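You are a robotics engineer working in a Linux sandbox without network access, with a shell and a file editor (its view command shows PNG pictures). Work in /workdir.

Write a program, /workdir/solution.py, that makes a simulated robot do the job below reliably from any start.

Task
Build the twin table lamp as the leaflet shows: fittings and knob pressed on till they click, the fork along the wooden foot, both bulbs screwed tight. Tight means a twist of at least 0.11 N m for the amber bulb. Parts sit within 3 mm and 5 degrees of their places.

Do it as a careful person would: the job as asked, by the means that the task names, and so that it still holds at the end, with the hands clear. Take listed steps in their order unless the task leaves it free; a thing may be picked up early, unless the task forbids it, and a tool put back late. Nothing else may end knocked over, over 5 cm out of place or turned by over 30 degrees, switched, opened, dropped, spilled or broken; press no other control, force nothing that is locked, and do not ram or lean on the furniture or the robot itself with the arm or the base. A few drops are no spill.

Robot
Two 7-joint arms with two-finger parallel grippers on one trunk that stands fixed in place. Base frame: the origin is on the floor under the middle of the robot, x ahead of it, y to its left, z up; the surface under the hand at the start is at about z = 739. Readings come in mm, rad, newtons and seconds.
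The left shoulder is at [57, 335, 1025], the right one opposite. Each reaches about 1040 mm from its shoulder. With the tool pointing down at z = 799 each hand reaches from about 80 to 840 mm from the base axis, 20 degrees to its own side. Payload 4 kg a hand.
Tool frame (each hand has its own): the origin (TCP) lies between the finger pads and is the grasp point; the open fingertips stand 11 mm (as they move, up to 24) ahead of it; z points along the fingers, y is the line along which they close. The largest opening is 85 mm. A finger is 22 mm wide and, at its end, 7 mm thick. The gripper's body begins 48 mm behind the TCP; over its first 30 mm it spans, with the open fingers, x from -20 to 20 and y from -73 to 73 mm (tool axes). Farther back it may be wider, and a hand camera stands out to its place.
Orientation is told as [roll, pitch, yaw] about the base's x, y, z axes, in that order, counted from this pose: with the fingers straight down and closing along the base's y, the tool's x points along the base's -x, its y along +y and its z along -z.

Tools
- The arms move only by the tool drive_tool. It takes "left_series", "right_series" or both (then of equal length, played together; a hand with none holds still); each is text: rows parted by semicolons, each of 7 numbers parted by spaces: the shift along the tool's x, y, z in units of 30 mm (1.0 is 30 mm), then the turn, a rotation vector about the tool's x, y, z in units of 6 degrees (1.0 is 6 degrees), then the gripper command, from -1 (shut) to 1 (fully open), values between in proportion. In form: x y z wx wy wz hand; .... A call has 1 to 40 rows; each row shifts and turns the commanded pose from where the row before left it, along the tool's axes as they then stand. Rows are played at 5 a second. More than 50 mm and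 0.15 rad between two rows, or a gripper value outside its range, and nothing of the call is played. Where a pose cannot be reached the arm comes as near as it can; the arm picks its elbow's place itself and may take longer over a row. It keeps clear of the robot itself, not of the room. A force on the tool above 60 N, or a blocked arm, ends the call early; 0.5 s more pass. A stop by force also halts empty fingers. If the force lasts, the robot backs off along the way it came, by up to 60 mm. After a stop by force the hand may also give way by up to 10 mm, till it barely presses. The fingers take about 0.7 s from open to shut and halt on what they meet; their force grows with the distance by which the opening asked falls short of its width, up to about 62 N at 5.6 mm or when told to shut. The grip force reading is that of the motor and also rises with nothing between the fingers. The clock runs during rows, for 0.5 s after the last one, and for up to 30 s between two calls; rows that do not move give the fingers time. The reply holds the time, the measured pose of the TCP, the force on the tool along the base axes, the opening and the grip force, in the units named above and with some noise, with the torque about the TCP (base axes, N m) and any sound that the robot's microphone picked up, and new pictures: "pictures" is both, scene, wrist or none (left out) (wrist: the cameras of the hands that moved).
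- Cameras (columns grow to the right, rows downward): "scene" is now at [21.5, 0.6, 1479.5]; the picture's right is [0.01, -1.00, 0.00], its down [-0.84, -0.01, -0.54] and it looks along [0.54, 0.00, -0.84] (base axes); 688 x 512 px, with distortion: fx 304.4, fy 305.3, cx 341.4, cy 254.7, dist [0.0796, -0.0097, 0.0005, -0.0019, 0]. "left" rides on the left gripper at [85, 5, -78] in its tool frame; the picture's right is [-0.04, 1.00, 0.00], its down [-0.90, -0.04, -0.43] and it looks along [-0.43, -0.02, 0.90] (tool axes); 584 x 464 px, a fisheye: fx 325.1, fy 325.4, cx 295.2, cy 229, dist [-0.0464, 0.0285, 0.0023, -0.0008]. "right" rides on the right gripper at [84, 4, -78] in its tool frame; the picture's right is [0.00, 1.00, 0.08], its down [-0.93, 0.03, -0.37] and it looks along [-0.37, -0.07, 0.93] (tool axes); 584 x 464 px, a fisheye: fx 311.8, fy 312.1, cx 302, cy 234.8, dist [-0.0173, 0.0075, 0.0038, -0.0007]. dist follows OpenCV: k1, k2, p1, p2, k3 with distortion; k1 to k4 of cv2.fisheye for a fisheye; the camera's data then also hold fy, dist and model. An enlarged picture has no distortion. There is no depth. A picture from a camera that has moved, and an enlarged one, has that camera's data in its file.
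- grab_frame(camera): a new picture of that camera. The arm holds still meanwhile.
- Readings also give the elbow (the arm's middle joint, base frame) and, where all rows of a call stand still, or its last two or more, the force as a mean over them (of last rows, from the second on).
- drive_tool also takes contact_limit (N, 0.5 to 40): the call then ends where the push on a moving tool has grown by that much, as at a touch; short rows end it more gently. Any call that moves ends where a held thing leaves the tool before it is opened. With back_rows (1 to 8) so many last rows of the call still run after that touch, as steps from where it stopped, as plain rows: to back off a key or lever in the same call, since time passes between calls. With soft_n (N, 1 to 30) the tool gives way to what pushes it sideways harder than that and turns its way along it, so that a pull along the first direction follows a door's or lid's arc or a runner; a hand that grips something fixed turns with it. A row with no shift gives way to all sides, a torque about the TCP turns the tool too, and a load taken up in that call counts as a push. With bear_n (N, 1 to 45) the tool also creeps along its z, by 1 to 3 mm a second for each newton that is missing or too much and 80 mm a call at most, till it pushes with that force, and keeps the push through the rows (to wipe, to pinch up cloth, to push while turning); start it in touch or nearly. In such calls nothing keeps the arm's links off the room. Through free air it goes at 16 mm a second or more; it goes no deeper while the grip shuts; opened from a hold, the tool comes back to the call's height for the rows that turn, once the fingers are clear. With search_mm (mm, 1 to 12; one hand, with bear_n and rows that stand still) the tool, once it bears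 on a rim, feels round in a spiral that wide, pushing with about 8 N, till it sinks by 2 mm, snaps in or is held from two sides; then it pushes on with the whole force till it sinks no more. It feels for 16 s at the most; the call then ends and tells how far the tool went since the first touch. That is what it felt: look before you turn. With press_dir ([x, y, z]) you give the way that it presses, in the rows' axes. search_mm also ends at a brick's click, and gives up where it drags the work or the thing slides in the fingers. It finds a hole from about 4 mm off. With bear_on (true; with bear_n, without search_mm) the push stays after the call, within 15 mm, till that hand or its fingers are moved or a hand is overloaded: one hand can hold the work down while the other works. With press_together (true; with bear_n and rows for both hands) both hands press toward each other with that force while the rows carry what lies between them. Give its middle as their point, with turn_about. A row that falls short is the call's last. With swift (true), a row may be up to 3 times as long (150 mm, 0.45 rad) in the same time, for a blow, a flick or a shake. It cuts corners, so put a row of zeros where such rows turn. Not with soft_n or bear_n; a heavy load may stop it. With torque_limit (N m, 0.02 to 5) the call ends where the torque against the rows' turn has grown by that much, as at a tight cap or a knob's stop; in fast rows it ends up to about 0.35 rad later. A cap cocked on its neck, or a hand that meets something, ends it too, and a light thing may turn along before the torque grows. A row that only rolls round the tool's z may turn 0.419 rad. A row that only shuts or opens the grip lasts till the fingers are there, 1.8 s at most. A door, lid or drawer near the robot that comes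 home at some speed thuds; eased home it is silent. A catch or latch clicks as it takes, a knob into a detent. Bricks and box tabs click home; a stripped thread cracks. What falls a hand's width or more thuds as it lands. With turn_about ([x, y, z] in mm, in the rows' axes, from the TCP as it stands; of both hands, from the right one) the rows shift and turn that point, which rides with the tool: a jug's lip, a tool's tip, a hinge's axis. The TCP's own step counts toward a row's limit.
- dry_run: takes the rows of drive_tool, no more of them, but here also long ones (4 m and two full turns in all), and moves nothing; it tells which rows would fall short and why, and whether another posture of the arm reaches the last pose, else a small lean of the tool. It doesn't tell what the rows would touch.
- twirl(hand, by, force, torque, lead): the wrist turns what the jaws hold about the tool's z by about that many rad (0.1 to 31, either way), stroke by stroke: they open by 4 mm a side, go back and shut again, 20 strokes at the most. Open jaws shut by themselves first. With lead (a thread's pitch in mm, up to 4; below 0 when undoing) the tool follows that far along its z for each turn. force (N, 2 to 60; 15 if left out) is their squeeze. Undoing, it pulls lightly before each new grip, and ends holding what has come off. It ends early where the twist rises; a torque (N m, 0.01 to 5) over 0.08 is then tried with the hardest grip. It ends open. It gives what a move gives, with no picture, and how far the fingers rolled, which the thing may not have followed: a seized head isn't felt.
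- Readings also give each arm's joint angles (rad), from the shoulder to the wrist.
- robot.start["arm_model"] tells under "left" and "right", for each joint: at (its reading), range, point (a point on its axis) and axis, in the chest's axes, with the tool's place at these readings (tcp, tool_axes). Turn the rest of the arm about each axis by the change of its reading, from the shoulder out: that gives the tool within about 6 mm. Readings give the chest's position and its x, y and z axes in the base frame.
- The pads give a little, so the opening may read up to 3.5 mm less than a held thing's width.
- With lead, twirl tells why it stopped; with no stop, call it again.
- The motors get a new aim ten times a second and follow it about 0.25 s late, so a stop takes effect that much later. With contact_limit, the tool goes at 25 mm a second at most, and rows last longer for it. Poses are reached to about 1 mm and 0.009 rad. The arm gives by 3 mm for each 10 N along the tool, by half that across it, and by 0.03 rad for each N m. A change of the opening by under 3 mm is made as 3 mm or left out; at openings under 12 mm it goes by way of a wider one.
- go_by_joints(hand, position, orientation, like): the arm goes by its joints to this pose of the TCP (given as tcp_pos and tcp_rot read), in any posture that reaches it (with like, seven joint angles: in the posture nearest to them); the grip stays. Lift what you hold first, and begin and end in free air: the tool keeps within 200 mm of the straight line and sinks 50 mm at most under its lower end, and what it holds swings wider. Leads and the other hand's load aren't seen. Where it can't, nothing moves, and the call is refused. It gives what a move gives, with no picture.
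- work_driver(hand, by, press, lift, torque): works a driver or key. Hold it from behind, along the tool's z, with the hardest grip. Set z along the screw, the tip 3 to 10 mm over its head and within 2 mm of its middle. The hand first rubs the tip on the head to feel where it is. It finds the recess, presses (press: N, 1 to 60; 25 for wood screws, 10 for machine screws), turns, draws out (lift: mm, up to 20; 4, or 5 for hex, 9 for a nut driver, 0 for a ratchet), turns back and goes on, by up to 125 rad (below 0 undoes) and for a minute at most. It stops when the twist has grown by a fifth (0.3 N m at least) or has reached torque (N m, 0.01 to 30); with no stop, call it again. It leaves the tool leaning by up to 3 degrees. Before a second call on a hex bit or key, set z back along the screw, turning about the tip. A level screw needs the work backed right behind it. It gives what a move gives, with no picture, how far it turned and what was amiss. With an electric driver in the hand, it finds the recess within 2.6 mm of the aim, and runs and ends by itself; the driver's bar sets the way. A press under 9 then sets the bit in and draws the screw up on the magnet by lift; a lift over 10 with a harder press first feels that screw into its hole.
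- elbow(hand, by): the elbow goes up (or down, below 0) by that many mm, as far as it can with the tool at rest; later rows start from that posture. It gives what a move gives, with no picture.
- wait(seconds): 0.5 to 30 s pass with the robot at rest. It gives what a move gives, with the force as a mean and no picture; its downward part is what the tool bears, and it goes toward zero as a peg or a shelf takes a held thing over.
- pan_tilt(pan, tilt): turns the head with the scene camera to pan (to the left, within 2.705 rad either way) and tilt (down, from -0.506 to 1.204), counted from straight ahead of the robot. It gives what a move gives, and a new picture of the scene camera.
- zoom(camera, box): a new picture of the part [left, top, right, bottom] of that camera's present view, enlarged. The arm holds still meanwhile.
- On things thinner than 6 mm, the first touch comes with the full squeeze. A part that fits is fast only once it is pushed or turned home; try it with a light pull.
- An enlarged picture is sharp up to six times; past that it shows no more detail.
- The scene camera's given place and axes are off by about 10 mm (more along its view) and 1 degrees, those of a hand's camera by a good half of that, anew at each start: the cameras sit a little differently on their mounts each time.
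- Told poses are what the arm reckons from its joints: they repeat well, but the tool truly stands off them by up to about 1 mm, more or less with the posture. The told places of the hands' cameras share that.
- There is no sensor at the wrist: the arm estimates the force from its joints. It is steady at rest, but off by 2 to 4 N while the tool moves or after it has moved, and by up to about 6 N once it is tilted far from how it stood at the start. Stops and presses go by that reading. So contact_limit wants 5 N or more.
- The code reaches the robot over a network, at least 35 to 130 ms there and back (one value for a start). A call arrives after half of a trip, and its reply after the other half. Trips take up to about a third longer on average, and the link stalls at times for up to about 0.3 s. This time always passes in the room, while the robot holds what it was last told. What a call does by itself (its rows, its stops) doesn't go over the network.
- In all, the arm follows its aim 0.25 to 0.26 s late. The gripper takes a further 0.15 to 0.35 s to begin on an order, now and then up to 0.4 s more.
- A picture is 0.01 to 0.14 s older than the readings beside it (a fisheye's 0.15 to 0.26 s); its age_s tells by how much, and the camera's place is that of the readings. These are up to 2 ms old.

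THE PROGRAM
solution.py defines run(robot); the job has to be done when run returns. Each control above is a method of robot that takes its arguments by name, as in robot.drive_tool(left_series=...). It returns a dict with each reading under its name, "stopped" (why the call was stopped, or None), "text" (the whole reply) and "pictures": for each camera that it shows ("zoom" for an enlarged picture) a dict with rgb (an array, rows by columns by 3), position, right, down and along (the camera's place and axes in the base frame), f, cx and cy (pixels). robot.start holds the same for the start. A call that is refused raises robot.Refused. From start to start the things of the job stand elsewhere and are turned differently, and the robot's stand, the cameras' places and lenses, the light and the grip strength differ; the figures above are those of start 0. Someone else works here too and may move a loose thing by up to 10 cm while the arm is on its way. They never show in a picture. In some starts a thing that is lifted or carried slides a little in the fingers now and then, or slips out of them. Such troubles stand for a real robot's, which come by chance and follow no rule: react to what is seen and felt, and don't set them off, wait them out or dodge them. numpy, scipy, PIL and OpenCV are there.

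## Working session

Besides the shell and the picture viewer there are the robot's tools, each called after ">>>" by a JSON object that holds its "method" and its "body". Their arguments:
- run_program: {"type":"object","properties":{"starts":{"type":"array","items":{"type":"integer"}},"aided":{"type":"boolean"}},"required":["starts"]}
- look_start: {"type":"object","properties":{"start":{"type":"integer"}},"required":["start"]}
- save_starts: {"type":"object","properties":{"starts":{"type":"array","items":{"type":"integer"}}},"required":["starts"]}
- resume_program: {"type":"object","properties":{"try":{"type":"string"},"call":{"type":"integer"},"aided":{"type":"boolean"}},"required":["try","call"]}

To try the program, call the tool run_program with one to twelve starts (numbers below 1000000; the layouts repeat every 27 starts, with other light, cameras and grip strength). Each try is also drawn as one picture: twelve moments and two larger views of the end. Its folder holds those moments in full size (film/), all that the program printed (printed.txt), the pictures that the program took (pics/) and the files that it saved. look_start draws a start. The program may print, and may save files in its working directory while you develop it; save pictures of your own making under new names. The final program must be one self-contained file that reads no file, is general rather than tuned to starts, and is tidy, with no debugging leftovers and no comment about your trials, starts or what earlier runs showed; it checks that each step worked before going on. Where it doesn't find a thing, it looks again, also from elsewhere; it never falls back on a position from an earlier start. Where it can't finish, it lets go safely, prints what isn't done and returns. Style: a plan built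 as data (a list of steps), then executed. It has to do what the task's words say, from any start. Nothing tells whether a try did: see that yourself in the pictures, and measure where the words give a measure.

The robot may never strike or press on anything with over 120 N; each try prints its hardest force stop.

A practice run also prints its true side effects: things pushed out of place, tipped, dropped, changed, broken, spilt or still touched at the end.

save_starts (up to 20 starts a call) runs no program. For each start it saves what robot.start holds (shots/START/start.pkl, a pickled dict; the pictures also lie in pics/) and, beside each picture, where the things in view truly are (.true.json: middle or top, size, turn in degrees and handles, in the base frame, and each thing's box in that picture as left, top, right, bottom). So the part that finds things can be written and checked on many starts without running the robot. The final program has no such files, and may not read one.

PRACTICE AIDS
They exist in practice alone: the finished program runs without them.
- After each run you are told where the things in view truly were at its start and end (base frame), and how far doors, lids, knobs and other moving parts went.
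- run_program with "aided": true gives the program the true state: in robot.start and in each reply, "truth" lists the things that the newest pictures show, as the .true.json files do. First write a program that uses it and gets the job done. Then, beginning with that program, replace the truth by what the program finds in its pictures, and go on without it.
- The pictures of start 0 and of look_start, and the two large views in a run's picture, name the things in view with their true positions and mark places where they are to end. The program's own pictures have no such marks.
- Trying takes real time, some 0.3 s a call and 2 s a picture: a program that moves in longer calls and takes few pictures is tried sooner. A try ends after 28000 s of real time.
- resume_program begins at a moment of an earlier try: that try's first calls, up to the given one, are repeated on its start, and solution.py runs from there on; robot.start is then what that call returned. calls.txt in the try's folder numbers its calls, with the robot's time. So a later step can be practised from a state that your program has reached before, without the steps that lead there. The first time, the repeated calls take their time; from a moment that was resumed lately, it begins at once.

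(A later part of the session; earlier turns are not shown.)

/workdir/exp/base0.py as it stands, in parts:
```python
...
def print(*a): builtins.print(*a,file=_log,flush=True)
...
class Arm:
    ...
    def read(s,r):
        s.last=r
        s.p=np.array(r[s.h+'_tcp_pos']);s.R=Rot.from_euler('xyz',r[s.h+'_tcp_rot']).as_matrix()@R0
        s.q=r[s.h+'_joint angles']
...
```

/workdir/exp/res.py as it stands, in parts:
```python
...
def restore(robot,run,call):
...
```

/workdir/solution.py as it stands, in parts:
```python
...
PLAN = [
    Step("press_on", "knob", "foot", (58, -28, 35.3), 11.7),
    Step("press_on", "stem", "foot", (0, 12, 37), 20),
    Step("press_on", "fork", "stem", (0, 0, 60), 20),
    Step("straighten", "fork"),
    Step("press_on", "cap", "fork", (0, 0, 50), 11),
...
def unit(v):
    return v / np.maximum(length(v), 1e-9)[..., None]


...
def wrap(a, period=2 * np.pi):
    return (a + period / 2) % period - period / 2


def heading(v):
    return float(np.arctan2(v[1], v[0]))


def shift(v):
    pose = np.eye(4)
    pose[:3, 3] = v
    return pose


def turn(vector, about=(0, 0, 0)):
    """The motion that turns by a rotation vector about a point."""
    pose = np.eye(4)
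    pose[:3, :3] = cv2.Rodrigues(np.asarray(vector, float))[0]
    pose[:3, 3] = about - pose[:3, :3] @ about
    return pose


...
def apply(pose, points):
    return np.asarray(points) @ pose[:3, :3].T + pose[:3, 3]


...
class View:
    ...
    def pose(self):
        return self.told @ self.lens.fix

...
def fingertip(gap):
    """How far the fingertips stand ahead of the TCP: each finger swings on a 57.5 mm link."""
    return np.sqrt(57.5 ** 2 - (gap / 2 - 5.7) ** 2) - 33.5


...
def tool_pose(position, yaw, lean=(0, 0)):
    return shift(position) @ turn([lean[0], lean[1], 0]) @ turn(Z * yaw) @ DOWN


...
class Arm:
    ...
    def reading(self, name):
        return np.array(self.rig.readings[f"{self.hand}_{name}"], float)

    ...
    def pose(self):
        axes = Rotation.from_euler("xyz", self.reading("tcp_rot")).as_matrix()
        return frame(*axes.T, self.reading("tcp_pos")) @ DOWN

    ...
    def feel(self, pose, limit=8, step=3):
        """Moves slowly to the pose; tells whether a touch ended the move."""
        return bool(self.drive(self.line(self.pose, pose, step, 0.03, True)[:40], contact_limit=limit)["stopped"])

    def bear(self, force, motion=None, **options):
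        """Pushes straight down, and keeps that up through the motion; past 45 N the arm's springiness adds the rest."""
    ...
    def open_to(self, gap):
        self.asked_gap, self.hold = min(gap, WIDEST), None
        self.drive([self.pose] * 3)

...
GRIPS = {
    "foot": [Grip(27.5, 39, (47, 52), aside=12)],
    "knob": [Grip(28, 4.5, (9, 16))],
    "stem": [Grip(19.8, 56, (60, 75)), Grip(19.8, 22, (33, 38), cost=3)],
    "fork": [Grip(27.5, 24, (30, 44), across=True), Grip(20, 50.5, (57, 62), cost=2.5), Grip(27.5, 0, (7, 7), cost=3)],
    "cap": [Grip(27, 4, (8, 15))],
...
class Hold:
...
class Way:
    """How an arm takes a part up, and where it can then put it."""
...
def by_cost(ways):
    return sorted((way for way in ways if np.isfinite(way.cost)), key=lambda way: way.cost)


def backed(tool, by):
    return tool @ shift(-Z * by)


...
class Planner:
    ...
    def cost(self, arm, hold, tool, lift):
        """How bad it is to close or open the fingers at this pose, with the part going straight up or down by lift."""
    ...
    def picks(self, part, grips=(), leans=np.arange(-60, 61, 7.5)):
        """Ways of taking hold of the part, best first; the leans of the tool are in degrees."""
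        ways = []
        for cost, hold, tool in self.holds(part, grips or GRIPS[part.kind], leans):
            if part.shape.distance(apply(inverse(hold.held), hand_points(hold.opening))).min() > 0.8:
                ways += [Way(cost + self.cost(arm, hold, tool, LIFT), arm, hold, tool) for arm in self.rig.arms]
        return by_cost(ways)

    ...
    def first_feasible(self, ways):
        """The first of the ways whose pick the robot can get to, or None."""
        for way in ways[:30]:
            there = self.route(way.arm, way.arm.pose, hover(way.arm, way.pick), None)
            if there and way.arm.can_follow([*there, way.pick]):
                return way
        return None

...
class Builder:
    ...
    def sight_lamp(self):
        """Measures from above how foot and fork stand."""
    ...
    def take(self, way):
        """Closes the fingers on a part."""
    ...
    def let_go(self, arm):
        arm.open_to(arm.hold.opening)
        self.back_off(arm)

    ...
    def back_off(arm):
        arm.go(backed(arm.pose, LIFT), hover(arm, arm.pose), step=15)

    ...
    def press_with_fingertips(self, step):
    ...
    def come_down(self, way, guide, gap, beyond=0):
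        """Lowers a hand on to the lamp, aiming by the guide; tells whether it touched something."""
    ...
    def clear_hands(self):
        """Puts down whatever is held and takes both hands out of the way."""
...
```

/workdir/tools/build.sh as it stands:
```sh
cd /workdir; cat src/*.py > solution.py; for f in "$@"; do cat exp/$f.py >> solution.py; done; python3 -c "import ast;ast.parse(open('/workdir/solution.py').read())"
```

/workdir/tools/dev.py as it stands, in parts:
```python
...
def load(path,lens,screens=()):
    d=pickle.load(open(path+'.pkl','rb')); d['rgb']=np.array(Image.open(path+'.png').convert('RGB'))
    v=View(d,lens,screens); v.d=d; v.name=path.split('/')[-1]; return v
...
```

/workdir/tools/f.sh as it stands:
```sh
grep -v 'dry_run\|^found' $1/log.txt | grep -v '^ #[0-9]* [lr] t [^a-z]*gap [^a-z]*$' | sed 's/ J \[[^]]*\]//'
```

```bash
cd /workdir && cat src/25_parts.py src/50_hand.py src/65_bench.py; cat exp/res.py exp/e12.py
```

```text
# ---------------------------------------------------------------- the kit, at its drawn size

def arc(radius, height, first, last, count):
    return [(max(radius * np.cos(a), 0).round(6), height + radius * np.sin(a))
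            for a in np.radians(np.linspace(first, last, count))]


def fork_arm(side):
    outward = shift([0, 0, 34.5]) @ turn(Y * side * np.pi / 2)
    bend = [shift([side * (48 + 14 * np.sin(a)), 0, 48.5 - 14 * np.cos(a)]) @ turn(Y * side * (np.pi / 2 - a))
            for a in np.radians([15, 45, 75])]
    return [rod("pale", 13.6, 0, 26, outward, rims=(2,)),
            rod("pale", 10, 24, 40, outward, rims=()),
            rod("pale", 13.6, 38, 48, outward, rims=(1,)),
            *(rod("pale", 13.3, -6.5, 6.5, at, rims=()) for at in bend),
            Lathe("pale", [(0, 48), (13.7, 48), (13.7, 68), (11.2, 68), (10.2, 67), (10.2, 54), (0, 54)], (2, 4),
                  shift([side * 62, 0, 0]))]


SHAPES = {
    "foot": Shape(
        Box("brown", (179.4, 109.4, 30), shift([0, 0, 18.6]), 3),
        rod("pale", 26, 34, 37, shift([0, 12, 0])),
        tube("pale", 10.15, 13.75, 37, 57, shift([0, 12, 0]), rims=(2, 3)),
        rod("brass", 16, 33, 34.2, shift([58, -28, 0]), rims=(2,)),
        rod("brass", 3, 33, 47, shift([58, -28, 0]), rims=())),
    "knob": Shape(Lathe("black", [(0, 13), (3.2, 13), (3.2, 0), (14, 0), (14, 17), (12.5, 18.5), (0, 18.5)], (2, 3, 4))),
    "stem": Shape(tube("pale", 7.7, 9.9, 0, 80)),
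    "fork": Shape(
        Lathe("pale", [(0, 20), (10.2, 20), (10.2, 0), (13.75, 0), (13.75, 49), (0, 49)], (2, 3, 4)),
        rod("pale", 10, 49, 61), *fork_arm(1), *fork_arm(-1)),
    "cap": Shape(Lathe("red", [(0, 12), (10.2, 12), (10.2, 0), (13.5, 0), (13.5, 16.5), (10.5, 19.6), (0, 20.5)], (2, 3, 4, 5))),
    "holder": Shape(Lathe("black", [(0, 0), (9, 0), (10, 1), (10, 14), (28, 14), (28, 17), (25, 17), (25, 22), (23, 25),
                                    (14, 25), (14, 48), (8.4, 48), (7.3, 47), (7.3, 32), (0, 32)],
                          (2, 4, 5, 7, 8, 10, 11))),
    "bulb": Shape(
        Lathe("pale", [(0, 0), (3, 0), (6.6, 4), (6.6, 16), (0, 16)]),
        Lathe("pale", [(0, 16), (7, 16), (9, 18), (13.5, 27), (0, 27)], (1, 3)),
        Lathe("amber", [(0, 27), (13.5, 27), *arc(18, 40, -30, 90, 33)])),
    "shade": Shape(tube("pale", 25.5, 28, 0, 70)),
}

# The tilts, in degrees about its own x axis, at which each part can come to rest.
REST_TILTS = {"foot": (0,), "fork": (0, 90, 180), "shade": (0, 90), "holder": (0, 36, 114, 180), "bulb": (0, 71),
              "stem": (0, 90), "cap": (0, 90, 180), "knob": (0, 90, 180)}


def rest_turns(kind, tilt):
    """The ways in which a part can be turned when it rests at that tilt."""
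    yaws = np.radians(np.arange(0, 360, 10)) if tilt % 180 or kind in ("foot", "fork") else [0]
    return [turn(Z * yaw) @ turn(X * np.radians(tilt)) for yaw in yaws]


def table_tilts(kind):
    """The tilts at which a part can be put on the bare table."""
    return [tilt for tilt in REST_TILTS[kind] if tilt or kind != "bulb"]


# ---------------------------------------------------------------- the hand's shape

WIDEST = 85.0


def fingertip(gap):
    """How far the fingertips stand ahead of the TCP: each finger swings on a 57.5 mm link."""
    return np.sqrt(57.5 ** 2 - (gap / 2 - 5.7) ** 2) - 33.5


def link(side, start, end, width, thickness):
    """A bar of the finger linkage between two (y, z) points of the tool frame."""
    start, end = (np.array([0, side * y, z]) for y, z in (start, end))
    return Box("black", (width, thickness, length(end - start) + thickness),
               shift((start + end) / 2) @ turn(swing(Z, end - start)), thickness / 2.01)


@lru_cache(maxsize=None)
def finger_shape(gap):
    y, z = gap / 2, fingertip(gap)
    crank = np.arcsin(36.8 / 57.5) - np.arcsin((y - 5.7) / 57.5) - 0.117
    knuckle = (30.6 + 31.7 * np.cos(crank), -83.5 + 31.7 * np.sin(crank))
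    return Shape(*(solid for side in (-1, 1) for solid in (
        Box("black", (22, 7.5, 38), shift([0, side * (y + 3.75), z - 19])),
        Box("black", (16, 8, 38), shift([0, side * (y + 10), z - 24]), 2),
        link(side, (y + 7.5, z - 44), (y + 25.5, z - 51), 20, 12),
        link(side, (y + 7.5, z - 44.5), (13.2, -77.5), 39, 12),
        link(side, (y + 25.5, z - 51), knuckle, 27, 12),
        link(side, (30.6, -83.5), knuckle, 22, 14))))


PALM = Shape(
    Box("black", (30, 46, 30), shift([0, 0, -63]), 3),
    Box("black", (40, 76, 40), shift([0, 0, -85]), 5),
    rod("black", 39, -150, -98),
    Box("black", (36, 36, 36), shift([88, 0, -94]) @ turn(Y * -0.44), 3),
    Box("black", (50, 16, 26), shift([58, 0, -113]), 3),
    Box("black", (26, 36, 44), shift([-42, 0, -101]), 3),
    Box("pale", (50, 96, 40), shift([58, 0, -153]), 5),
    rod("pale", 44, -260, -150),
    rod("pale", 65, -370, -260))


@lru_cache(maxsize=None)
def hand_points(gap):
    """Points all over the hand; the palm and wrist are taken a little larger than they are."""
    points, normals, _ = PALM.skin(14)
    return np.vstack([finger_shape(gap).skin(9)[0], points + 4 * normals])


# ---------------------------------------------------------------- what is known of the table

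HANDY = np.array([440, 0])  # where both arms reach best
STRAY = 112.0               # how far someone else may have moved a thing


@dataclass(eq=False)
class Part:
    kind: str
    shape: Shape
    pose: np.ndarray

    @property
    def middle(self):
        return apply(self.pose, self.shape.middle)

    @property
    def tilt(self):
        return np.degrees(angle(self.pose[:3, 2], Z))

    @property
    def has_heading(self):
        """Whether a turn about the vertical changes its looks."""
        return self.kind in ("foot", "fork") or 5 < self.tilt < 175

    def locate(self, guess, views, screens, rise):
        """Its pose by new pictures, near the guessed one and at most about rise higher or lower, and the merit."""
        guesses = swivelled(self.shape, guess, Z, (0, -0.1, 0.1) if self.has_heading else (0,))
        rays = [unit(self.middle - view.eye) for view in views]
        if len(rays) == 1 and rays[0][2] > -0.2:  # seen from the side, its height shows but its distance does not
            axes = turn(Z * heading(rays[0]))
            return locate(self.shape, guesses, views, freedom(0.3, 4, 4, 0, 0, 0, axes=axes), screens, plane=axes[:3, 1:3].T)
        return locate(self.shape, guesses, views, freedom(4, 4, rise, 0, 0, 0.2 * self.has_heading), screens)


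class Bench:
    """The lamp as far as it is built, the loose parts, and a map of everything else."""

    def __init__(self, foot, scale):
        self.table, self.scale = foot[2, 3], scale
        self.shapes = {kind: shape.scaled(scale) for kind, shape in SHAPES.items()}
        self.lamp = {"foot": Part("foot", self.shapes["foot"], foot)}
        self.loose = []
        self.clutter = self.corner = None

    def things(self, *without):
        return [(part.shape, part.pose) for part in [*self.lamp.values(), *self.loose] if part not in without]

    def seat(self, step, owner=None):
        """Where the step's part belongs, given the pose of the part that takes it."""
        return (self.lamp[step.onto].pose if owner is None else owner) @ shift(np.array(step.seat) * self.scale)

    def in_seat(self, step, seat, views):
        """The pose of a part that stands in the seat, home or not, and the merit of that."""
        yaws = spaced(-0.35, 0.35, 0.07) if step.kind == "fork" else [0]
        guesses = [shift(Z * rise) @ seat @ turn(Z * yaw) for rise in spaced(0, min(step.depth, 20), 4) for yaw in yaws]
        moves = freedom(1, 1, 3, 0.05, 0.05, 0.1 * (step.kind == "fork"))
        pose, merit = locate(self.shapes[step.kind], guesses, views, moves, self.things(self.lamp.get(step.name)), 3)
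        if step.kind != "shade":  # only a shade has the room to stand askew
            pose = shift([*seat[:2, 3], pose[2, 3]]) @ turn(Z * heading(pose[:3, 0]))
        return pose, merit

    @property
    def lamp_points(self):
        return np.vstack([apply(part.pose, part.shape.skin(7)[0]) for part in self.lamp.values()])

    @property
    def crown(self):
        """The fork and all that it carries."""
        return [part for name, part in self.lamp.items() if name not in ("foot", "knob", "stem")]

    def follow(self, parts, pivots, views, screens=()):
        """Finds how a group of parts has turned about one of the pivots; returns the merit."""
        anchor = parts[0].pose
        group = joined((part.shape, inverse(anchor) @ part.pose) for part in parts)
        guesses = [turn(Z * by, pivot.middle) @ anchor for pivot in pivots for by in spaced(-0.6, 0.6, 0.06)]
        pose, merit = locate(group, guesses, views, freedom(3, 3, 0, 0, 0, 0.1), screens, span=9)
        if merit > CREDIBLE:
            self.move(parts, pose @ inverse(anchor))
        return merit

    def follow_lamp(self, views):
        """Finds how fork and foot have turned about the stem or a holder; tells whether both were found."""
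        crown, stem = self.crown, self.lamp["stem"]
        base = [part for part in self.lamp.values() if part not in crown]
        merit = self.follow(crown, [stem, *(part for part in crown if part.kind == "holder")], views)
        self.move(base, shift((self.lamp["fork"].pose - stem.pose)[:3, 3] * [1, 1, 0]))
        return min(merit, self.follow(base, [stem], views, self.things(*base))) > CREDIBLE

    def fit_foot(self, guess, views):
        foot = self.lamp["foot"]
        screens = [(shape, guess @ inverse(foot.pose) @ at) for shape, at in self.things(foot, *self.loose)]
        return foot.locate(guess, views, screens, 0)

    def spot_foot(self, view):
        """The foot's pose by one picture from afar, where it was or up to a hand's width away, and the merit."""
        foot = self.lamp["foot"]
        fits = [self.fit_foot(foot.pose, [view])]
        if fits[0][1] < 0.68:
            shifts = grid(*[spaced(-STRAY, STRAY, 4)] * 2, [0])
            poses = swivelled(foot.shape, foot.pose, Z, spaced(-0.24, 0.24, 0.08))
            fits.append(self.fit_foot(best_of(best_shift(foot.shape, pose, [view], shifts, 3) for pose in poses)[0], [view]))
        pose, merit = best_of(fits)
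        return pose, merit * (in_sight(apply(pose, foot.shape.skin(15)[0]), view, ()).mean() > 0.4)

    def find_lamp(self, volume):
        """Looks for the lamp where it was, and else all over the table."""
        foot = self.lamp["foot"]

        def fit(guess):
            return self.fit_foot(guess, volume.views_of(apply(guess, 48 * Z)))

        pose, merit = fit(foot.pose)
        found = volume.find("foot", foot.shape, [])[0] if merit < 0.5 else None
        if found is not None:
            guesses = swivelled(foot.shape, shift(Z * (self.table - found[2, 3])) @ found, Z, (0, np.pi))
            pose, merit = best_of([(pose, merit), *map(fit, guesses)])
        if merit < CREDIBLE:
            raise Trouble("the foot is not to be seen")
        self.move(self.lamp.values(), pose @ inverse(foot.pose))
        if self.crown:
            self.follow(self.crown, [self.lamp["stem"]], volume.views_of(self.lamp["fork"].middle))

    @staticmethod
    def move(parts, motion):
        for part in parts:
            part.pose = motion @ part.pose

    def update(self, volume, step):
        """Takes stock anew; the step is the one that is under way."""
        self.find_lamp(volume)
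        if step.onto:
            seat = self.seat(step)
            pose, merit = self.in_seat(step, seat, volume.views_of(apply(seat, self.shapes[step.kind].middle)))
            self.lamp.pop(step.name, None)
            if merit > CREDIBLE:
                self.lamp[step.name] = Part(step.kind, self.shapes[step.kind], pose)
        self.find_loose(volume)
        self.map_clutter(volume)

    def find_loose(self, volume):
        self.loose = []
        wanted = [step.kind for step in PLAN if step.onto and step.name not in self.lamp]
        for kind in sorted(wanted, key=list(REST_TILTS).index):
            shape = self.shapes[kind]
            pose, merit = volume.find(kind, shape, self.things())
            if merit > CREDIBLE:
                above = shape.lowest(pose) - self.table
                self.loose.append(Part(kind, shape, shift(-Z * above * (above < 5)) @ pose))

    def map_clutter(self, volume):
        """Maps how far each place is from whatever is no part of the lamp."""
        heights, self.corner = volume.heights(), volume.corner
        for part in [*self.lamp.values(), *self.loose]:
            cells = np.round((apply(part.pose, part.shape.skin(3)[0]) - self.corner)[:, 1::-1] / Volume.CELL)
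            outside = cv2.fillConvexPoly(np.ones(heights.shape, np.uint8), cv2.convexHull(cells.astype(np.int32)), 0)
            ground = max(part.shape.lowest(part.pose) - self.table - 2, 0)
            margin = 45 if ground > 5 and part in self.loose and part.kind != "fork" else 8
            under = ndimage.distance_transform_edt(outside) * Volume.CELL < margin
            heights[under] = np.minimum(heights[under], ground)
        levels = np.arange(64, dtype=np.float32)[:, None, None]
        free = np.uint8((levels + 0.5) * Volume.CELL > np.minimum(heights, 285))
        flat = np.minimum([cv2.distanceTransform(layer, cv2.DIST_L2, 0) for layer in free], 1000) ** 2
        squares = np.dstack([(flat + (levels - level) ** 2).min(0) for level in levels])
        self.clutter = (np.sqrt(squares) - 0.5) * Volume.CELL

    def clutter_distance(self, points):
        return ndimage.map_coordinates(self.clutter, ((points - self.corner) / Volume.CELL).T, order=1, mode="nearest")

    def room(self, points, *without):
        """How far the points lie from the clutter and from all parts but the given ones."""
        return np.min([self.clutter_distance(points),
                       *(shape.distance(apply(inverse(pose), points)) for shape, pose in self.things(*without))], 0)

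    def better_stand(self, crowded):
        """A short, free slide that takes the lamp away from the crowded parts and toward the robot, or None."""
        points, options = self.lamp_points, [(None, -np.inf)]
        for slide in 45 * ring(ROUND):
            now, *later = (self.room(points + share * slide, *self.lamp.values()).min() for share in (0, 0.3, 0.6, 1))
            if min(later) > min(now - 1, 10):
                gaps = [length((points + slide - part.middle)[:, :2]).min() for part in crowded]
                far = length((self.lamp["foot"].middle + slide)[:2] - HANDY)
                options.append((slide, min(gaps, default=0) - far / 3))
        return best_of(options)[0]

    def free_spots(self, part):
        """Roomy places on the table within easy reach of both arms, best first."""
        spots = grid(spaced(320, 620, 15), spaced(-300, 300, 15), [self.table + 10])
        room = self.room(spots, part)
        worth = np.minimum(room - part.shape.radius, 80) - length(spots[:, :2] - HANDY) / 8
        worth[room < part.shape.radius + 10] = -np.inf
        for _ in range(3):
            if np.isfinite(worth.max()):
                best = spots[worth.argmax()]
                worth[length(spots - best) < 120] = -np.inf
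                yield best

    def resting_poses(self, part, tilt):
        """Poses in which the part could be put down at that tilt."""
        poses = [shift(spot) @ turn(Z * yaw) @ turn(X * np.radians(way)) @ shift(-part.shape.middle)
                 for spot in self.free_spots(part) for yaw in ROUND[::2] for way in {tilt, -tilt}]
        return [shift(Z * (self.table - part.shape.lowest(pose))) @ pose for pose in poses]




import glob
def restore(robot,run,call):
    s=pickle.load(open('/workdir/shots/0/start.pkl','rb'))
    robot.start.update({k:s[k] for k in ('arm_model','chest position','chest axes') if k not in robot.start})
    robot.start['pictures']={h:robot.grab_frame(camera=h)['pictures'][h] for h in ('left','right')}
    b=Builder(robot);run='/workdir/runs/'+run
    old=lambda pre:[pickle.load(open(f,'rb')) for n,f in sorted((int(f.split('/'+pre)[-1][:-4]),f) for f in glob.glob(f'{run}/{pre}*.pkl')) if n<=call]
    V=old('v');bb=old('bench')[-1];d=[v for v in V if v['camera']=='scene'][-1]
    for a in b.rig.arms:
        v=[v for v in V if v['camera']==a.hand][-1];a.lens.fix,a.lens.table_tint=v['fix'],v['tint'];a.asked_gap=a.gap
    b.rig.lens.fix,b.rig.lens.table_tint=d['head']
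    B=Bench(d['lamp']['foot'][1],bb['scale']);B.table=bb['table']
    B.lamp={k:Part(kind,B.shapes[kind],p) for k,(kind,p) in d['lamp'].items()}
    B.loose=[Part(kind,B.shapes[kind],p) for kind,p in bb['loose'] if any(st.kind==kind and st.name not in B.lamp for st in PLAN)]
    B.corner=np.array([200,-700,B.table+2.5]);free=(np.arange(64)+0.5)>bb['heights'][...,None]
    B.clutter=(ndimage.distance_transform_edt(free).astype(np.float32)-0.5)*5
    b.bench,b.planner=B,Planner(b.rig,B);return b
def run(robot):
    b=restore(robot,'024_start34',180);B=b.bench;P=b.planner
    def tr(s):
        r=robot.grab_frame(camera='scene')
        print(s,[(t['name'][-4:],t['yaw']) for t in r['truth'] if t['name'][-4:] in('foot','fork','pipe')],[ (a.reading('wrist_torque')[2],np.degrees(a.reading('tcp_rot')[2]).round(1)) for a in b.rig.arms if a.hold])
    b.clear_hands();tr('start');fork=B.lamp['fork']
    b.sight_lamp();b.clear_hands()
    w=P.first_feasible(P.picks(fork));b.take(w);tr(f'took {w.hold.width}')
    w.arm.bear(24,turn(Z*-.1,fork.pose[:3,3]));tr('24');w.arm.bear(1);b.let_go(w.arm);b.clear_hands();tr('free')
    b.sight_lamp();b.clear_hands()
    W=P.picks(B.lamp['foot'],leans=np.arange(-70,71,10));print([(w.arm.hand,round(w.cost)) for w in W[:5]])
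    h=P.first_feasible(W);b.take(h);tr('foot held')
    W=[w for w in P.picks(fork) if w.arm is not h.arm];print([(w.arm.hand,round(w.cost)) for w in W[:5]])
    w=P.first_feasible(W);b.take(w)
    for i in range(3): w.arm.feel(turn(Z*-.05,fork.pose[:3,3])@w.arm.pose,limit=25);tr(i)
    b.let_go(w.arm);b.clear_hands();tr('end')
```

```bash
cd /workdir && cat exp/dbg.py; ls; ls runs 2>/dev/null | tail -20; cat tools/h.sh tools/g.sh tools/off.py
```

```text
# ================================================================ DEBUG (not part of the final file)
import pickle, sys, time, traceback
from PIL import Image
np.set_printoptions(precision=1,suppress=True,linewidth=200)
_log=open('log.txt','w')
def log(*a): print(re.sub(r' +',' ',' '.join(map(str,a))).replace('[ ','['),file=_log,flush=True)
_call=Rig.call
_n=[0]
def call(self,name,**kw):
    _n[0]+=1
    r=_call(self,name,**kw)
    h='left' if 'left_series' in kw or kw.get('hand')=='left' or kw.get('camera')=='left' else 'right'
    extra=[l for l in r['text'].split('\n') if not re.match(r'(left_|right_|chest|stopped in|head pan|time:|.*times; it has|(left|right) joints allow)',l)]
    o={k:v for k,v in kw.items() if 'series' not in k and k!='press_dir'}
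    A=self.arms[h=='right']
    if name=='zoom':
        p=r['pictures']['zoom'];Image.fromarray(p['rgb']).save(f'v{_n[0]:03d}.png',compress_level=1)
        pickle.dump(dict({k:v for k,v in p.items() if k!='rgb'},camera=kw['camera'],tool=A.pose,gap=A.gap,fix=A.lens.fix,tint=A.lens.table_tint,**(dict(head=(self.lens.fix,self.lens.table_tint),arms=[(a.pose,a.gap) for a in self.arms],lamp={k:(p.kind,p.pose) for k,p in _B[-1].lamp.items()},scale=_B[-1].scale) if kw['camera']=='scene' else {})),open(f'v{_n[0]:03d}.pkl','wb'))
    elif name!='dry_run': log(f' #{_n[0]}',name.replace('drive_tool',''),h[0],o or '','t',r['time'],np.array(r[h+'_tcp_pos']),'F',np.array(r[h+'_ft_force']),'gap',r[h+'_finger_gap'],'J',np.array(r[h+'_joint angles']),(r['stopped'] or '').split('; the comm')[0].replace('the force on the tool changed by as much as was asked','TOUCH'),extra or '')
    else: log(f' #{_n[0]}',name,h[0],r['text'][:200].replace('\n',' '))
    return r
Rig.call=call
_pic=Arm.picture
def picture(self,rays):
    v=_pic(self,rays);v.n=_n[0];return v
Arm.picture=picture
_lk=Rig.look
def lk(self,*a):
    v=_lk(self,*a);v.n=_n[0];return v
Rig.look=lk
_locate=locate;_fits=[];_B=[]
def locate(shape,guesses,views,moves,screens=(),span=6.0,plane=(X,Y)):
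    pose,merit=_locate(shape,guesses,views,moves,screens,span,plane)
    f=sys._getframe(1);who=f.f_code.co_name
    if who in('locate','in_seat'): who=f.f_back.f_code.co_name
    if who=='fit_foot': who=f.f_back.f_back.f_code.co_name
    if who!='apparent_pose':
        kind=([k for b in _B for k,s in b.shapes.items() if s is shape]+['?'])[0];g=guesses[0] if len(guesses)<8 else guesses[len(guesses)//(6 if who=='sight_load' else 2)]
        d=pose[:3,3]-g[:3,3];rv=np.degrees(rotation_vector(pose@inverse(g)))
        if who=='sight_load': R=f.f_locals['tool'][:3,:3];d=d@R;rv=rv@R
        log('fit',who,kind,[v.n for v in views][:2],'d',d,'rot',rv,f'm {merit:.2f}')
        _fits.append((who,kind,[v.n for v in views],g,pose,merit));pickle.dump((_B[-1].scale,_fits),open('fits.pkl','wb'))
    return pose,merit
_init=Bench.__init__
def init(self,*a): _init(self,*a);_B.append(self);log('bench',self.lamp['foot'].pose[:3,3],round(self.scale,3))
Bench.__init__=init
_find=Volume.find
def find(self,kind,shape,screens):
    p,m=_find(self,kind,shape,screens)
    log('found',kind,*([] if p is None else [apply(p,shape.middle),round(np.degrees(angle(p[:3,2],Z)))]),f'{m:.2f}');return p,m
Volume.find=find
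_mc=Bench.map_clutter
def mc(self,vol):
    _mc(self,vol);pickle.dump(dict(views=[v.n for v in vol.views],fix=[(v.lens.fix,v.lens.table_tint) for v in vol.views],scale=self.scale,table=self.table,heights=(self.clutter<0).sum(2).astype(np.uint8),lamp={k:(p.kind,p.pose) for k,p in self.lamp.items()},loose=[(p.kind,p.pose) for p in self.loose]),open(f'bench{_n[0]:03d}.pkl','wb'))
Bench.map_clutter=mc
_tr=Planner.transfer
def tr(self,picks,*a):
    w=_tr(self,picks,*a)
    log('way',len(picks),*([w.arm.hand,f'cost {w.cost:.1f} width {w.hold.width:.0f} lean',*(round(np.degrees(angle(t[:3,2],-Z))*np.sign(t[2,0]+1e-9)) for t in (w.pick,w.place)),w.pick[:3,3],w.place[:3,3]] if w else [None]));return w
Planner.transfer=tr
_co=Builder.carry_out
def co(self,step):
    log('STEP',step.action,step.name,'call',_n[0],'cpu',round(time.process_time()));return _co(self,step)
Builder.carry_out=co
_ltg=Builder.left_to_go
def ltg(arm,seat):
    d=(arm.pose@arm.hold.held)[:3,3]-seat[:3,3]
    if getattr(ltg,'n',0)!=_n[0]: log('togo',d[2].round(1),'side',(d*[1,1,0])@arm.pose[:3,:2])
    ltg.n=_n[0];return _ltg(arm,seat)
Builder.left_to_go=staticmethod(ltg)
def _ti(self,*a): Exception.__init__(self,*a);log('TROUBLE',*a)
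Trouble.__init__=_ti
_run=run
def run(robot):
    try: _run(robot)
    except Exception: log('CRASH',traceback.format_exc());raise
    import resource
    log('END cpu',round(time.process_time()),'rss',resource.getrusage(0).ru_maxrss//1000)
exp
log.txt
pics
runs
shots
solution.py
src
start0
tools
020_start30
020_start32
020_start33
020_start35
020_start36
021_start36
022_start36
023_start34
023_start37
023_start38
023_start54
023_start58
023_start60
024_start34
024_start55
024_start56
024_start60
024_start63
025_start34
026_start34
sh tools/g.sh runs/$1 | grep -v "fit spot_foot" | grep -v "{cl: 12}.*gap [0-9.]* *$" | cut -c1-170
sh tools/f.sh $1 | sed "s/'hand': //;s/, 'force': 10//;s/, 'lead': 2.8//;s/the twist at the wrist rose to the torque asked for/TW/g;s/'contact_limit'/cl/;s/, 'stopped: TW'//;s/stopped in row //"
# offline bench / planner from a run's pickles (exec after dev.py)
import glob
class FakeRobot:
    class Refused(Exception): pass
    def __init__(s,n): s.start=pickle.load(open(f'/workdir/shots/{n%27 if n%27<12 else 0}/start.pkl','rb'))
    def pan_tilt(s,**k): return {'text':'','pictures':s.start['pictures']}
    def dry_run(s,**k): return {'text':'every row is in reach'}
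def offline(run,which=0,upto=None):
    rig=Rig(FakeRobot(int(run.split('start')[1])))
    b=pickle.load(open(sorted(glob.glob(run+'/bench*.pkl'))[which],'rb'))
    B=Bench(b['lamp']['foot'][1],b['scale']);B.table=b['table']
    B.lamp={k:Part(kind,B.shapes[kind],p) for k,(kind,p) in b['lamp'].items()}
    B.loose=[Part(kind,B.shapes[kind],p) for kind,p in b['loose']]
    B.corner=np.array([200,-700,B.table+2.5]);B.heights=b['heights']*5.
    free=(np.arange(64)+0.5)*5>B.heights[...,None]
    B.clutter=(ndimage.distance_transform_edt(free).astype(np.float32)-0.5)*5
    for a in rig.arms: setpose(a,a.parking)
    return rig,B,Planner(rig,B)
def setpose(a,p):
    a.rig.readings[a.hand+'_tcp_pos']=p[:3,3];a.rig.readings[a.hand+'_tcp_rot']=Rotation.from_matrix((p@DOWN)[:3,:3]).as_euler('xyz')
def tool_at(run,n): return pickle.load(open(f'{run}/v{n:03d}.pkl','rb'))['tool']
```

```bash
cd /workdir && sh tools/h.sh 024_start34 | awk '/STEP press_on fork/,/STEP press_on cap/'; cat runs/024_start34/printed.txt | head -30; grep -n "" runs/024_start34/calls.txt | sed -n 140,182p | cut -c1-150
```

```text
STEP press_on fork call 138 cpu 51
way 266 left cost 3.4 width 19 lean 8 8 [685.1 64.8 825.2] [434.4 60.6 899.7]
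fit sight fork [142] d [0.2 -0.3 0.7] rot [-0. 0. 0.] m 0.81
fit sight fork [144] d [0.1 -0. -0.2] rot [-0. 0. 0.] m 0.79
 #145 l {cl: 8} t 283.3 [684.6 64.5 825.5] F [0.1 0.6 0.4] gap 31.2 
fit sight_load fork [148] d [0. 0.8 0.4] rot [-0.1 -0.1 0. ] m 0.72
fit sight_load fork [151] d [0.1 0.4 -0.1] rot [-0.1 -0.1 -0. ] m 0.70
fit sight_seat stem [152] d [0.1 -0.2 0. ] rot [0. 0. 0.] m 0.90
fit sight_load fork [154] d [0.3 -0.3 -0.2] rot [0.1 0.3 -0. ] m 0.71
fit sight_seat stem [152, 155] d [0.2 -0.2 0. ] rot [0. 0. 0.] m 0.89
togo 22.8 side [0.3 0.1]
 #157 l {cl: 6} t 298.0 [433.7 60.7 902.1] F [-1.1 1.6 0.3] gap 19.2 11 (left hand): TOUCH 
togo 2.6 side [-0.2 0.5]
 #159 l {'bear_n': 14} t 299.9 [434.1 60.3 901.7] F [-1.4 3.3 12. ] gap 19.2 
 #160 l {'bear_n': 22} t 301.6 [434.3 60.3 901.4] F [-3.3 5.2 19.7] gap 19.2 
 #161 l {'bear_n': 1} t 303.4 [433.8 60.9 901.7] F [-0.4 1.1 -0.2] gap 19.2 
togo 2.2 side [0.1 0.2]
fit leave_in_seat fork [164] d [-0. -0.1 3. ] rot [0.1 -0. 0.5] m 0.40
fit sight fork [168] d [-0.4 0.2 -0.4] rot [0. 0. 4.8] m 0.49
 #170 r {cl: 8} t 320.7 [436.2 59.7 911.3] F [-1.2 -0.3 1. ] gap 0.0 15 (right hand): TOUCH 
 #172 r {'bear_n': 25} t 322.7 [436.6 60.2 911. ] F [-4.6 -5.1 25.9] gap 0.0 
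 #173 r {'bear_n': 35} t 324.4 [436.6 60. 910.2] F [-5.5 -6.1 34.7] gap 0.0 ['heard: snap']
 #174 r {'bear_n': 1} t 326.2 [436.6 59.6 911.4] F [0.2 1.3 0.3] gap 0.0 
STEP press_on cap call 175 cpu 55
cap: the fork is not where it was
fork: the fork does not lie along the foot
fork: the fork does not lie along the foot
fork: the fork does not lie along the foot
fork: the fork does not lie along the foot
fork: the fork does not lie along the foot
fork: the lamp is not where it was
Not done: straighten fork
140:140 274.5 s dry_run
141:141 278.2 s drive_tool
142:142 278.3 s zoom
143:143 280.0 s drive_tool
144:144 280.1 s zoom
145:145 283.3 s drive_tool
146:146 285.1 s drive_tool
147:147 287.0 s drive_tool
148:148 287.1 s zoom
149:149 287.2 s dry_run
150:150 291.7 s drive_tool
151:151 291.7 s zoom
152:152 291.9 s zoom
153:153 293.9 s drive_tool
154:154 294.0 s zoom
155:155 294.1 s zoom
156:156 295.2 s drive_tool
157:157 298.0 s drive_tool
158:158 298.0 s zoom
159:159 299.9 s drive_tool
160:160 301.6 s drive_tool
161:161 303.4 s drive_tool
162:162 304.9 s drive_tool
163:163 307.5 s drive_tool
164:164 307.5 s zoom
165:165 311.3 s drive_tool
166:166 311.6 s dry_run
167:167 315.7 s drive_tool
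168:168 315.8 s zoom
169:169 317.2 s drive_tool
170:170 320.7 s drive_tool
171:171 320.8 s zoom
172:172 322.7 s drive_tool
173:173 324.4 s drive_tool
174:174 326.2 s drive_tool
175:175 328.7 s drive_tool
176:176 332.7 s drive_tool
177:177 337.9 s dry_run
178:178 341.9 s drive_tool
179:179 341.9 s zoom
180:180 345.3 s drive_tool
181:181 345.3 s zoom
182:182 348.6 s drive_tool
```

```bash
cd /workdir && cat > exp/e13.py <<'EOF'
def run(robot):
    b=restore(robot,'024_start34',171);B=b.bench;P=b.planner
    def tr(s):
        r=robot.grab_frame(camera='scene')
        print(s,[(t['name'][-4:],t['yaw']) for t in r['truth'] if t['name'][-4:] in('foot','fork','pipe')],[ (a.reading('wrist_torque')[2],np.degrees(a.reading('tcp_rot')[2]).round(1)) for a in b.rig.arms])
    a=b.rig.arms[0];a.asked_gap=0;tr('start');fork=B.lamp['fork'];foot=B.lamp['foot']
    a.feel(shift(-Z*31)@a.pose,limit=6);tr('touch')
    for f in (14,22,1): a.bear(f);tr(f)
    a.open_to(31);tr('open');b.back_off(a);tr('back')
    b.clear_hands();b.sight_lamp();b.clear_hands()
    print('seen',np.degrees(wrap(heading(fork.pose[:3,0])-heading(foot.pose[:3,0]),np.pi)))
    w=P.first_feasible(P.picks(fork));b.take(w);tr(f'took {w.hold.width}')
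    w.arm.feel(turn(Z*-.1,fork.pose[:3,3])@w.arm.pose,limit=25);tr('turned');b.let_go(w.arm);tr('free')
    b.sight_lamp()
    b.press_with_fingertips(PLAN[2]);tr('pressed');b.clear_hands()
    ways=[]
    for arm,x,y,roll in itertools.product(b.rig.arms,(-75,75),(-42,42),(0,np.pi)):
        if (x,y)==(75,-42): continue
        out=foot.pose[:3,:3]@unit(np.array([x/3,y,0]))
        tool=backed(tool_pose(apply(foot.pose,np.array([x,y,33.6+8])*B.scale),heading(out)+roll,0.8*np.cross(Z,out)),fingertip(0))
        hold=Hold(foot,inverse(tool)@foot.pose,0)
        ways.append(Way(P.cost(arm,hold,tool,0),arm,hold,tool))
    print([(w.arm.hand,round(w.cost,1)) for w in by_cost(ways)])
    h=P.first_feasible(by_cost(ways));b.come_down(h,foot,0,10);h.arm.bear(25,bear_on=True);h.arm.hold=h.hold;tr('pinned')
    W=[w for w in P.picks(fork,GRIPS['fork'][:1]) if w.arm is not h.arm];print([(w.arm.hand,round(w.cost)) for w in W[:5]])
    w=P.first_feasible(W);b.take(w);tr('took')
    for i in range(3): w.arm.feel(turn(Z*.05,fork.pose[:3,3])@w.arm.pose,limit=25);tr(i)
    b.let_go(w.arm);h.arm.bear(1);b.clear_hands();tr('end')
EOF
sh tools/build.sh dbg; cat exp/res.py exp/e13.py >> solution.py; python -c "import ast;ast.parse(open('solution.py').read())"
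```

```text
(no output)
```

>>> {"method": "resume_program", "body": {"try": "024_start34", "call": 156, "aided": true}}

```text
start 34: the program ran to its end; ended at 429 s after 84 calls; force stops 0; side effects: none; picture: runs/027_start34/film.png
truly, at the start (base frame, mm): wooden lamp foot middle [426.0, 59.0, 760.0], turned -87.0 degrees; drilled pipe shade middle [341.0, 248.0, 766.0], turned -122.0 degrees; drilled pipe shade middle [581.0, -12.0, 766.0], turned -176.0 degrees; black dimmer knob middle [672.0, 189.0, 742.0], turned -167.0 degrees; white stem pipe middle [474.0, 193.0, 771.0], turned -135.0 degrees; grey pipe fork middle [688.0, 64.0, 785.0], turned -103.0 degrees; red end cap middle [606.0, 115.0, 743.0], turned -110.0 degrees; black lamp holder middle [716.0, -125.0, 756.0], turned -137.0 degrees; amber bulb middle [404.0, -124.0, 747.0], turned 166.0 degrees; black lamp holder middle [494.0, -243.0, 756.0], turned -25.0 degrees; amber bulb middle [706.0, -236.0, 747.0], turned -93.0 degrees; opal bulb middle [587.0, 334.0, 764.0], turned -105.0 degrees; four-hole block middle [552.0, -136.0, 742.0], turned -114.0 degrees; blue gland nut middle [487.0, 361.0, 757.0], turned -105.0 degrees; white cable gland middle [536.0, 348.0, 753.0], turned -105.0 degrees; drilled parts block middle [536.0, 348.0, 744.0], turned -105.0 degrees
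truly, at the end (base frame, mm): wooden lamp foot middle [431.0, 57.0, 760.0], turned -83.0 degrees; drilled pipe shade middle [341.0, 248.0, 766.0], turned -122.0 degrees; drilled pipe shade middle [581.0, -12.0, 766.0], turned -176.0 degrees; black dimmer knob middle [411.0, -2.0, 775.0], turned 167.0 degrees; white stem pipe middle [443.0, 58.0, 807.0], turned -148.0 degrees; grey pipe fork middle [443.0, 58.0, 860.0], turned -85.0 degrees; red end cap middle [606.0, 115.0, 743.0], turned -110.0 degrees; black lamp holder middle [716.0, -125.0, 756.0], turned -137.0 degrees; amber bulb middle [404.0, -124.0, 747.0], turned 166.0 degrees; black lamp holder middle [494.0, -243.0, 756.0], turned -25.0 degrees; amber bulb middle [706.0, -236.0, 747.0], turned -93.0 degrees; cream lamp holder middle [501.0, 478.0, 752.0], turned -97.0 degrees; silver reflector cone middle [600.0, 471.0, 748.0], turned 76.0 degrees; blue gland nut middle [487.0, 361.0, 757.0], turned -105.0 degrees; slim shade jar middle [714.0, 567.0, 781.0], turned -64.0 degrees; white cable gland middle [536.0, 348.0, 753.0], turned -105.0 degrees
.04), np.float64(152.8)), (np.float64(-0.02), np.float64(-179.7))]
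touch [('foot', -87.0), ('pipe', -152.0), ('fork', -83.0)] [(np.float64(0.09), np.float64(152.8)), (np.float64(-0.02), np.float64(-179.7))]
14 [('foot', -87.0), ('pipe', -152.0), ('fork', -83.0)] [(np.float64(0.1), np.float64(152.8)), (np.float64(-0.02), np.float64(-179.7))]
22 [('foot', -87.0), ('pipe', -152.0), ('fork', -83.0)] [(np.float64(0.11), np.float64(152.8)), (np.float64(-0.02), np.float64(-179.7))]
1 [('foot', -87.0), ('pipe', -152.0), ('fork', -83.0)] [(np.float64(0.14), np.float64(152.8)), (np.float64(-0.01), np.float64(-179.7))]
open [('foot', -87.0), ('pipe', -152.0), ('fork', -83.0)] [(np.float64(0.16), np.float64(152.8)), (np.float64(-0.01), np.float64(-179.7))]
back [('foot', -87.0), ('pipe', -152.0), ('fork', -83.0)] [(np.float64(-0.14), np.float64(152.8)), (np.float64(-0.01), np.float64(-179.7))]
seen 3.533658777937819
took 26.4101784809034 [('foot', -87.0), ('pipe', -152.0), ('fork', -83.0)] [(np.float64(0.22), np.float64(96.4)), (np.float64(-0.03), np.float64(-179.9))]
turned [('foot', -87.0), ('pipe', -152.0), ('fork', -89.0)] [(np.float64(0.3), np.float64(91.0)), (np.float64(-0.03), np.float64(-179.9))]
free [('foot', -87.0), ('pipe', -152.0), ('fork', -89.0)] [(np.float64(-0.3), np.float64(91.0)), (np.float64(-0.04), np.float64(-179.9))]
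pressed [('foot', -87.0), ('pipe', -152.0), ('fork', -89.0)] [(np.float64(0.03), np.float64(179.8)), (np.float64(-0.25), np.float64(-134.9))]
[('left', np.float64(0.1)), ('left', np.float64(0.9)), ('right', np.float64(2.1)), ('right', np.float64(10.6))]
pinned [('foot', -87.0), ('pipe', -152.0), ('fork', -89.0)] [(np.float64(0.36), np.float64(-146.7)), (np.float64(-0.02), np.float64(179.8))]
[('right', 0), ('right', 0), ('right', 0), ('right', 1), ('right', 1)]
took [('foot', -87.0), ('pipe', -152.0), ('fork', -89.0)] [(np.float64(0.43), np.float64(-146.6)), (np.float64(-0.14), np.float64(-88.9))]
0 [('foot', -86.0), ('pipe', -151.0), ('fork', -87.0)] [(np.float64(0.55), np.float64(-146.4)), (np.float64(-0.88), np.float64(-87.5))]
1 [('foot', -85.0), ('pipe', -150.0), ('fork', -86.0)] [(np.float64(0.54), np.float64(-146.4)), (np.float64(-1.48), np.float64(-85.7))]
2 [('foot', -83.0), ('pipe', -148.0), ('fork', -84.0)] [(np.float64(0.53), np.float64(-146.4)), (np.float64(-1.62), np.float64(-83.5))]
end [('foot', -83.0), ('pipe', -148.0), ('fork', -85.0)] [(np.float64(-0.03), np.float64(179.8)), (np.float64(0.0), np.float64(-179.8))]
```

```bash
cd /workdir && head -2 runs/027_start34/printed.txt; cat tools/ov.py; OMP_NUM_THREADS=1 python tools/ov.py runs/024_start34 144 148 154 164; python - <<'EOF'
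import pickle,numpy as np
s,f=pickle.load(open('/workdir/runs/024_start34/fits.pkl','rb'))
for who,kind,v,g,p,m in f:
    if kind in('fork','foot') and v and v[0]<200: print(who,kind,v[:2],np.degrees(np.arctan2(p[1,0],p[0,0])).round(2),round(m,2))
EOF
```

```text
start [('foot', -87.0), ('pipe', -152.0), ('fork', -87.0)] [(np.float64(0.04), np.float64(152.8)), (np.float64(-0.02), np.float64(-179.7))]
touch [('foot', -87.0), ('pipe', -152.0), ('fork', -83.0)] [(np.float64(0.09), np.float64(152.8)), (np.float64(-0.02), np.float64(-179.7))]
# overlay of logged fits: ov.py RUN N N ...
exec(open('/workdir/tools/dev.py').read())
ims=[]
for a in sys.argv[1:]:
    if not a.isdigit(): run=a;scale,F=pickle.load(open(run+'/fits.pkl','rb'));continue
    n=int(a);who,kind,vs,g,pose,m=[f for f in F if f[2] and f[2][-1]==n][-1]
    L=Lens();v=load(f'{run}/v{n:03d}',L);L.fix=v.d['fix'];v.screens=[(finger_shape(round(v.d['gap'])),v.d['tool'])]
    im=overlay(v,[(SHAPES[kind].scaled(scale),pose)] if kind in SHAPES else []);cv2.putText(im,f'{run[-2:]} {n} {who} {m:.2f}',(5,20),0,.6,(255,255,0),2);ims.append(im)
mont(ims,min(len(ims),3),584 if len(ims)<3 else 500)
fit foot [54, 50] -87.12 0.86
spot_foot foot [63] -87.41 0.81
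sight_seat foot [76] -87.12 0.88
sight_seat foot [76, 79] -87.12 0.8
spot_foot foot [83] -87.18 0.68
spot_foot foot [96] -87.24 0.72
sight_seat foot [115] -87.12 0.82
sight_seat foot [115, 118] -87.12 0.8
spot_foot foot [121] -87.2 0.73
spot_foot foot [134] -87.2 0.79
sight fork [142] 77.17 0.81
sight fork [144] 77.21 0.79
sight_load fork [148] 77.16 0.72
sight_load fork [151] 92.97 0.7
sight_load fork [154] 92.97 0.71
spot_foot foot [158] -87.19 0.78
leave_in_seat fork [164] -86.59 0.4
sight fork [168] -81.84 0.49
spot_foot foot [171] -87.2 0.78
spot_foot foot [179] -87.15 0.81
spot_foot foot [181] -87.16 0.8
sight_seat fork [193] -86.59 0.37
spot_foot foot [194] -87.18 0.77
spot_foot foot [195] -87.19 0.79
spot_foot foot [198] -87.16 0.79
```

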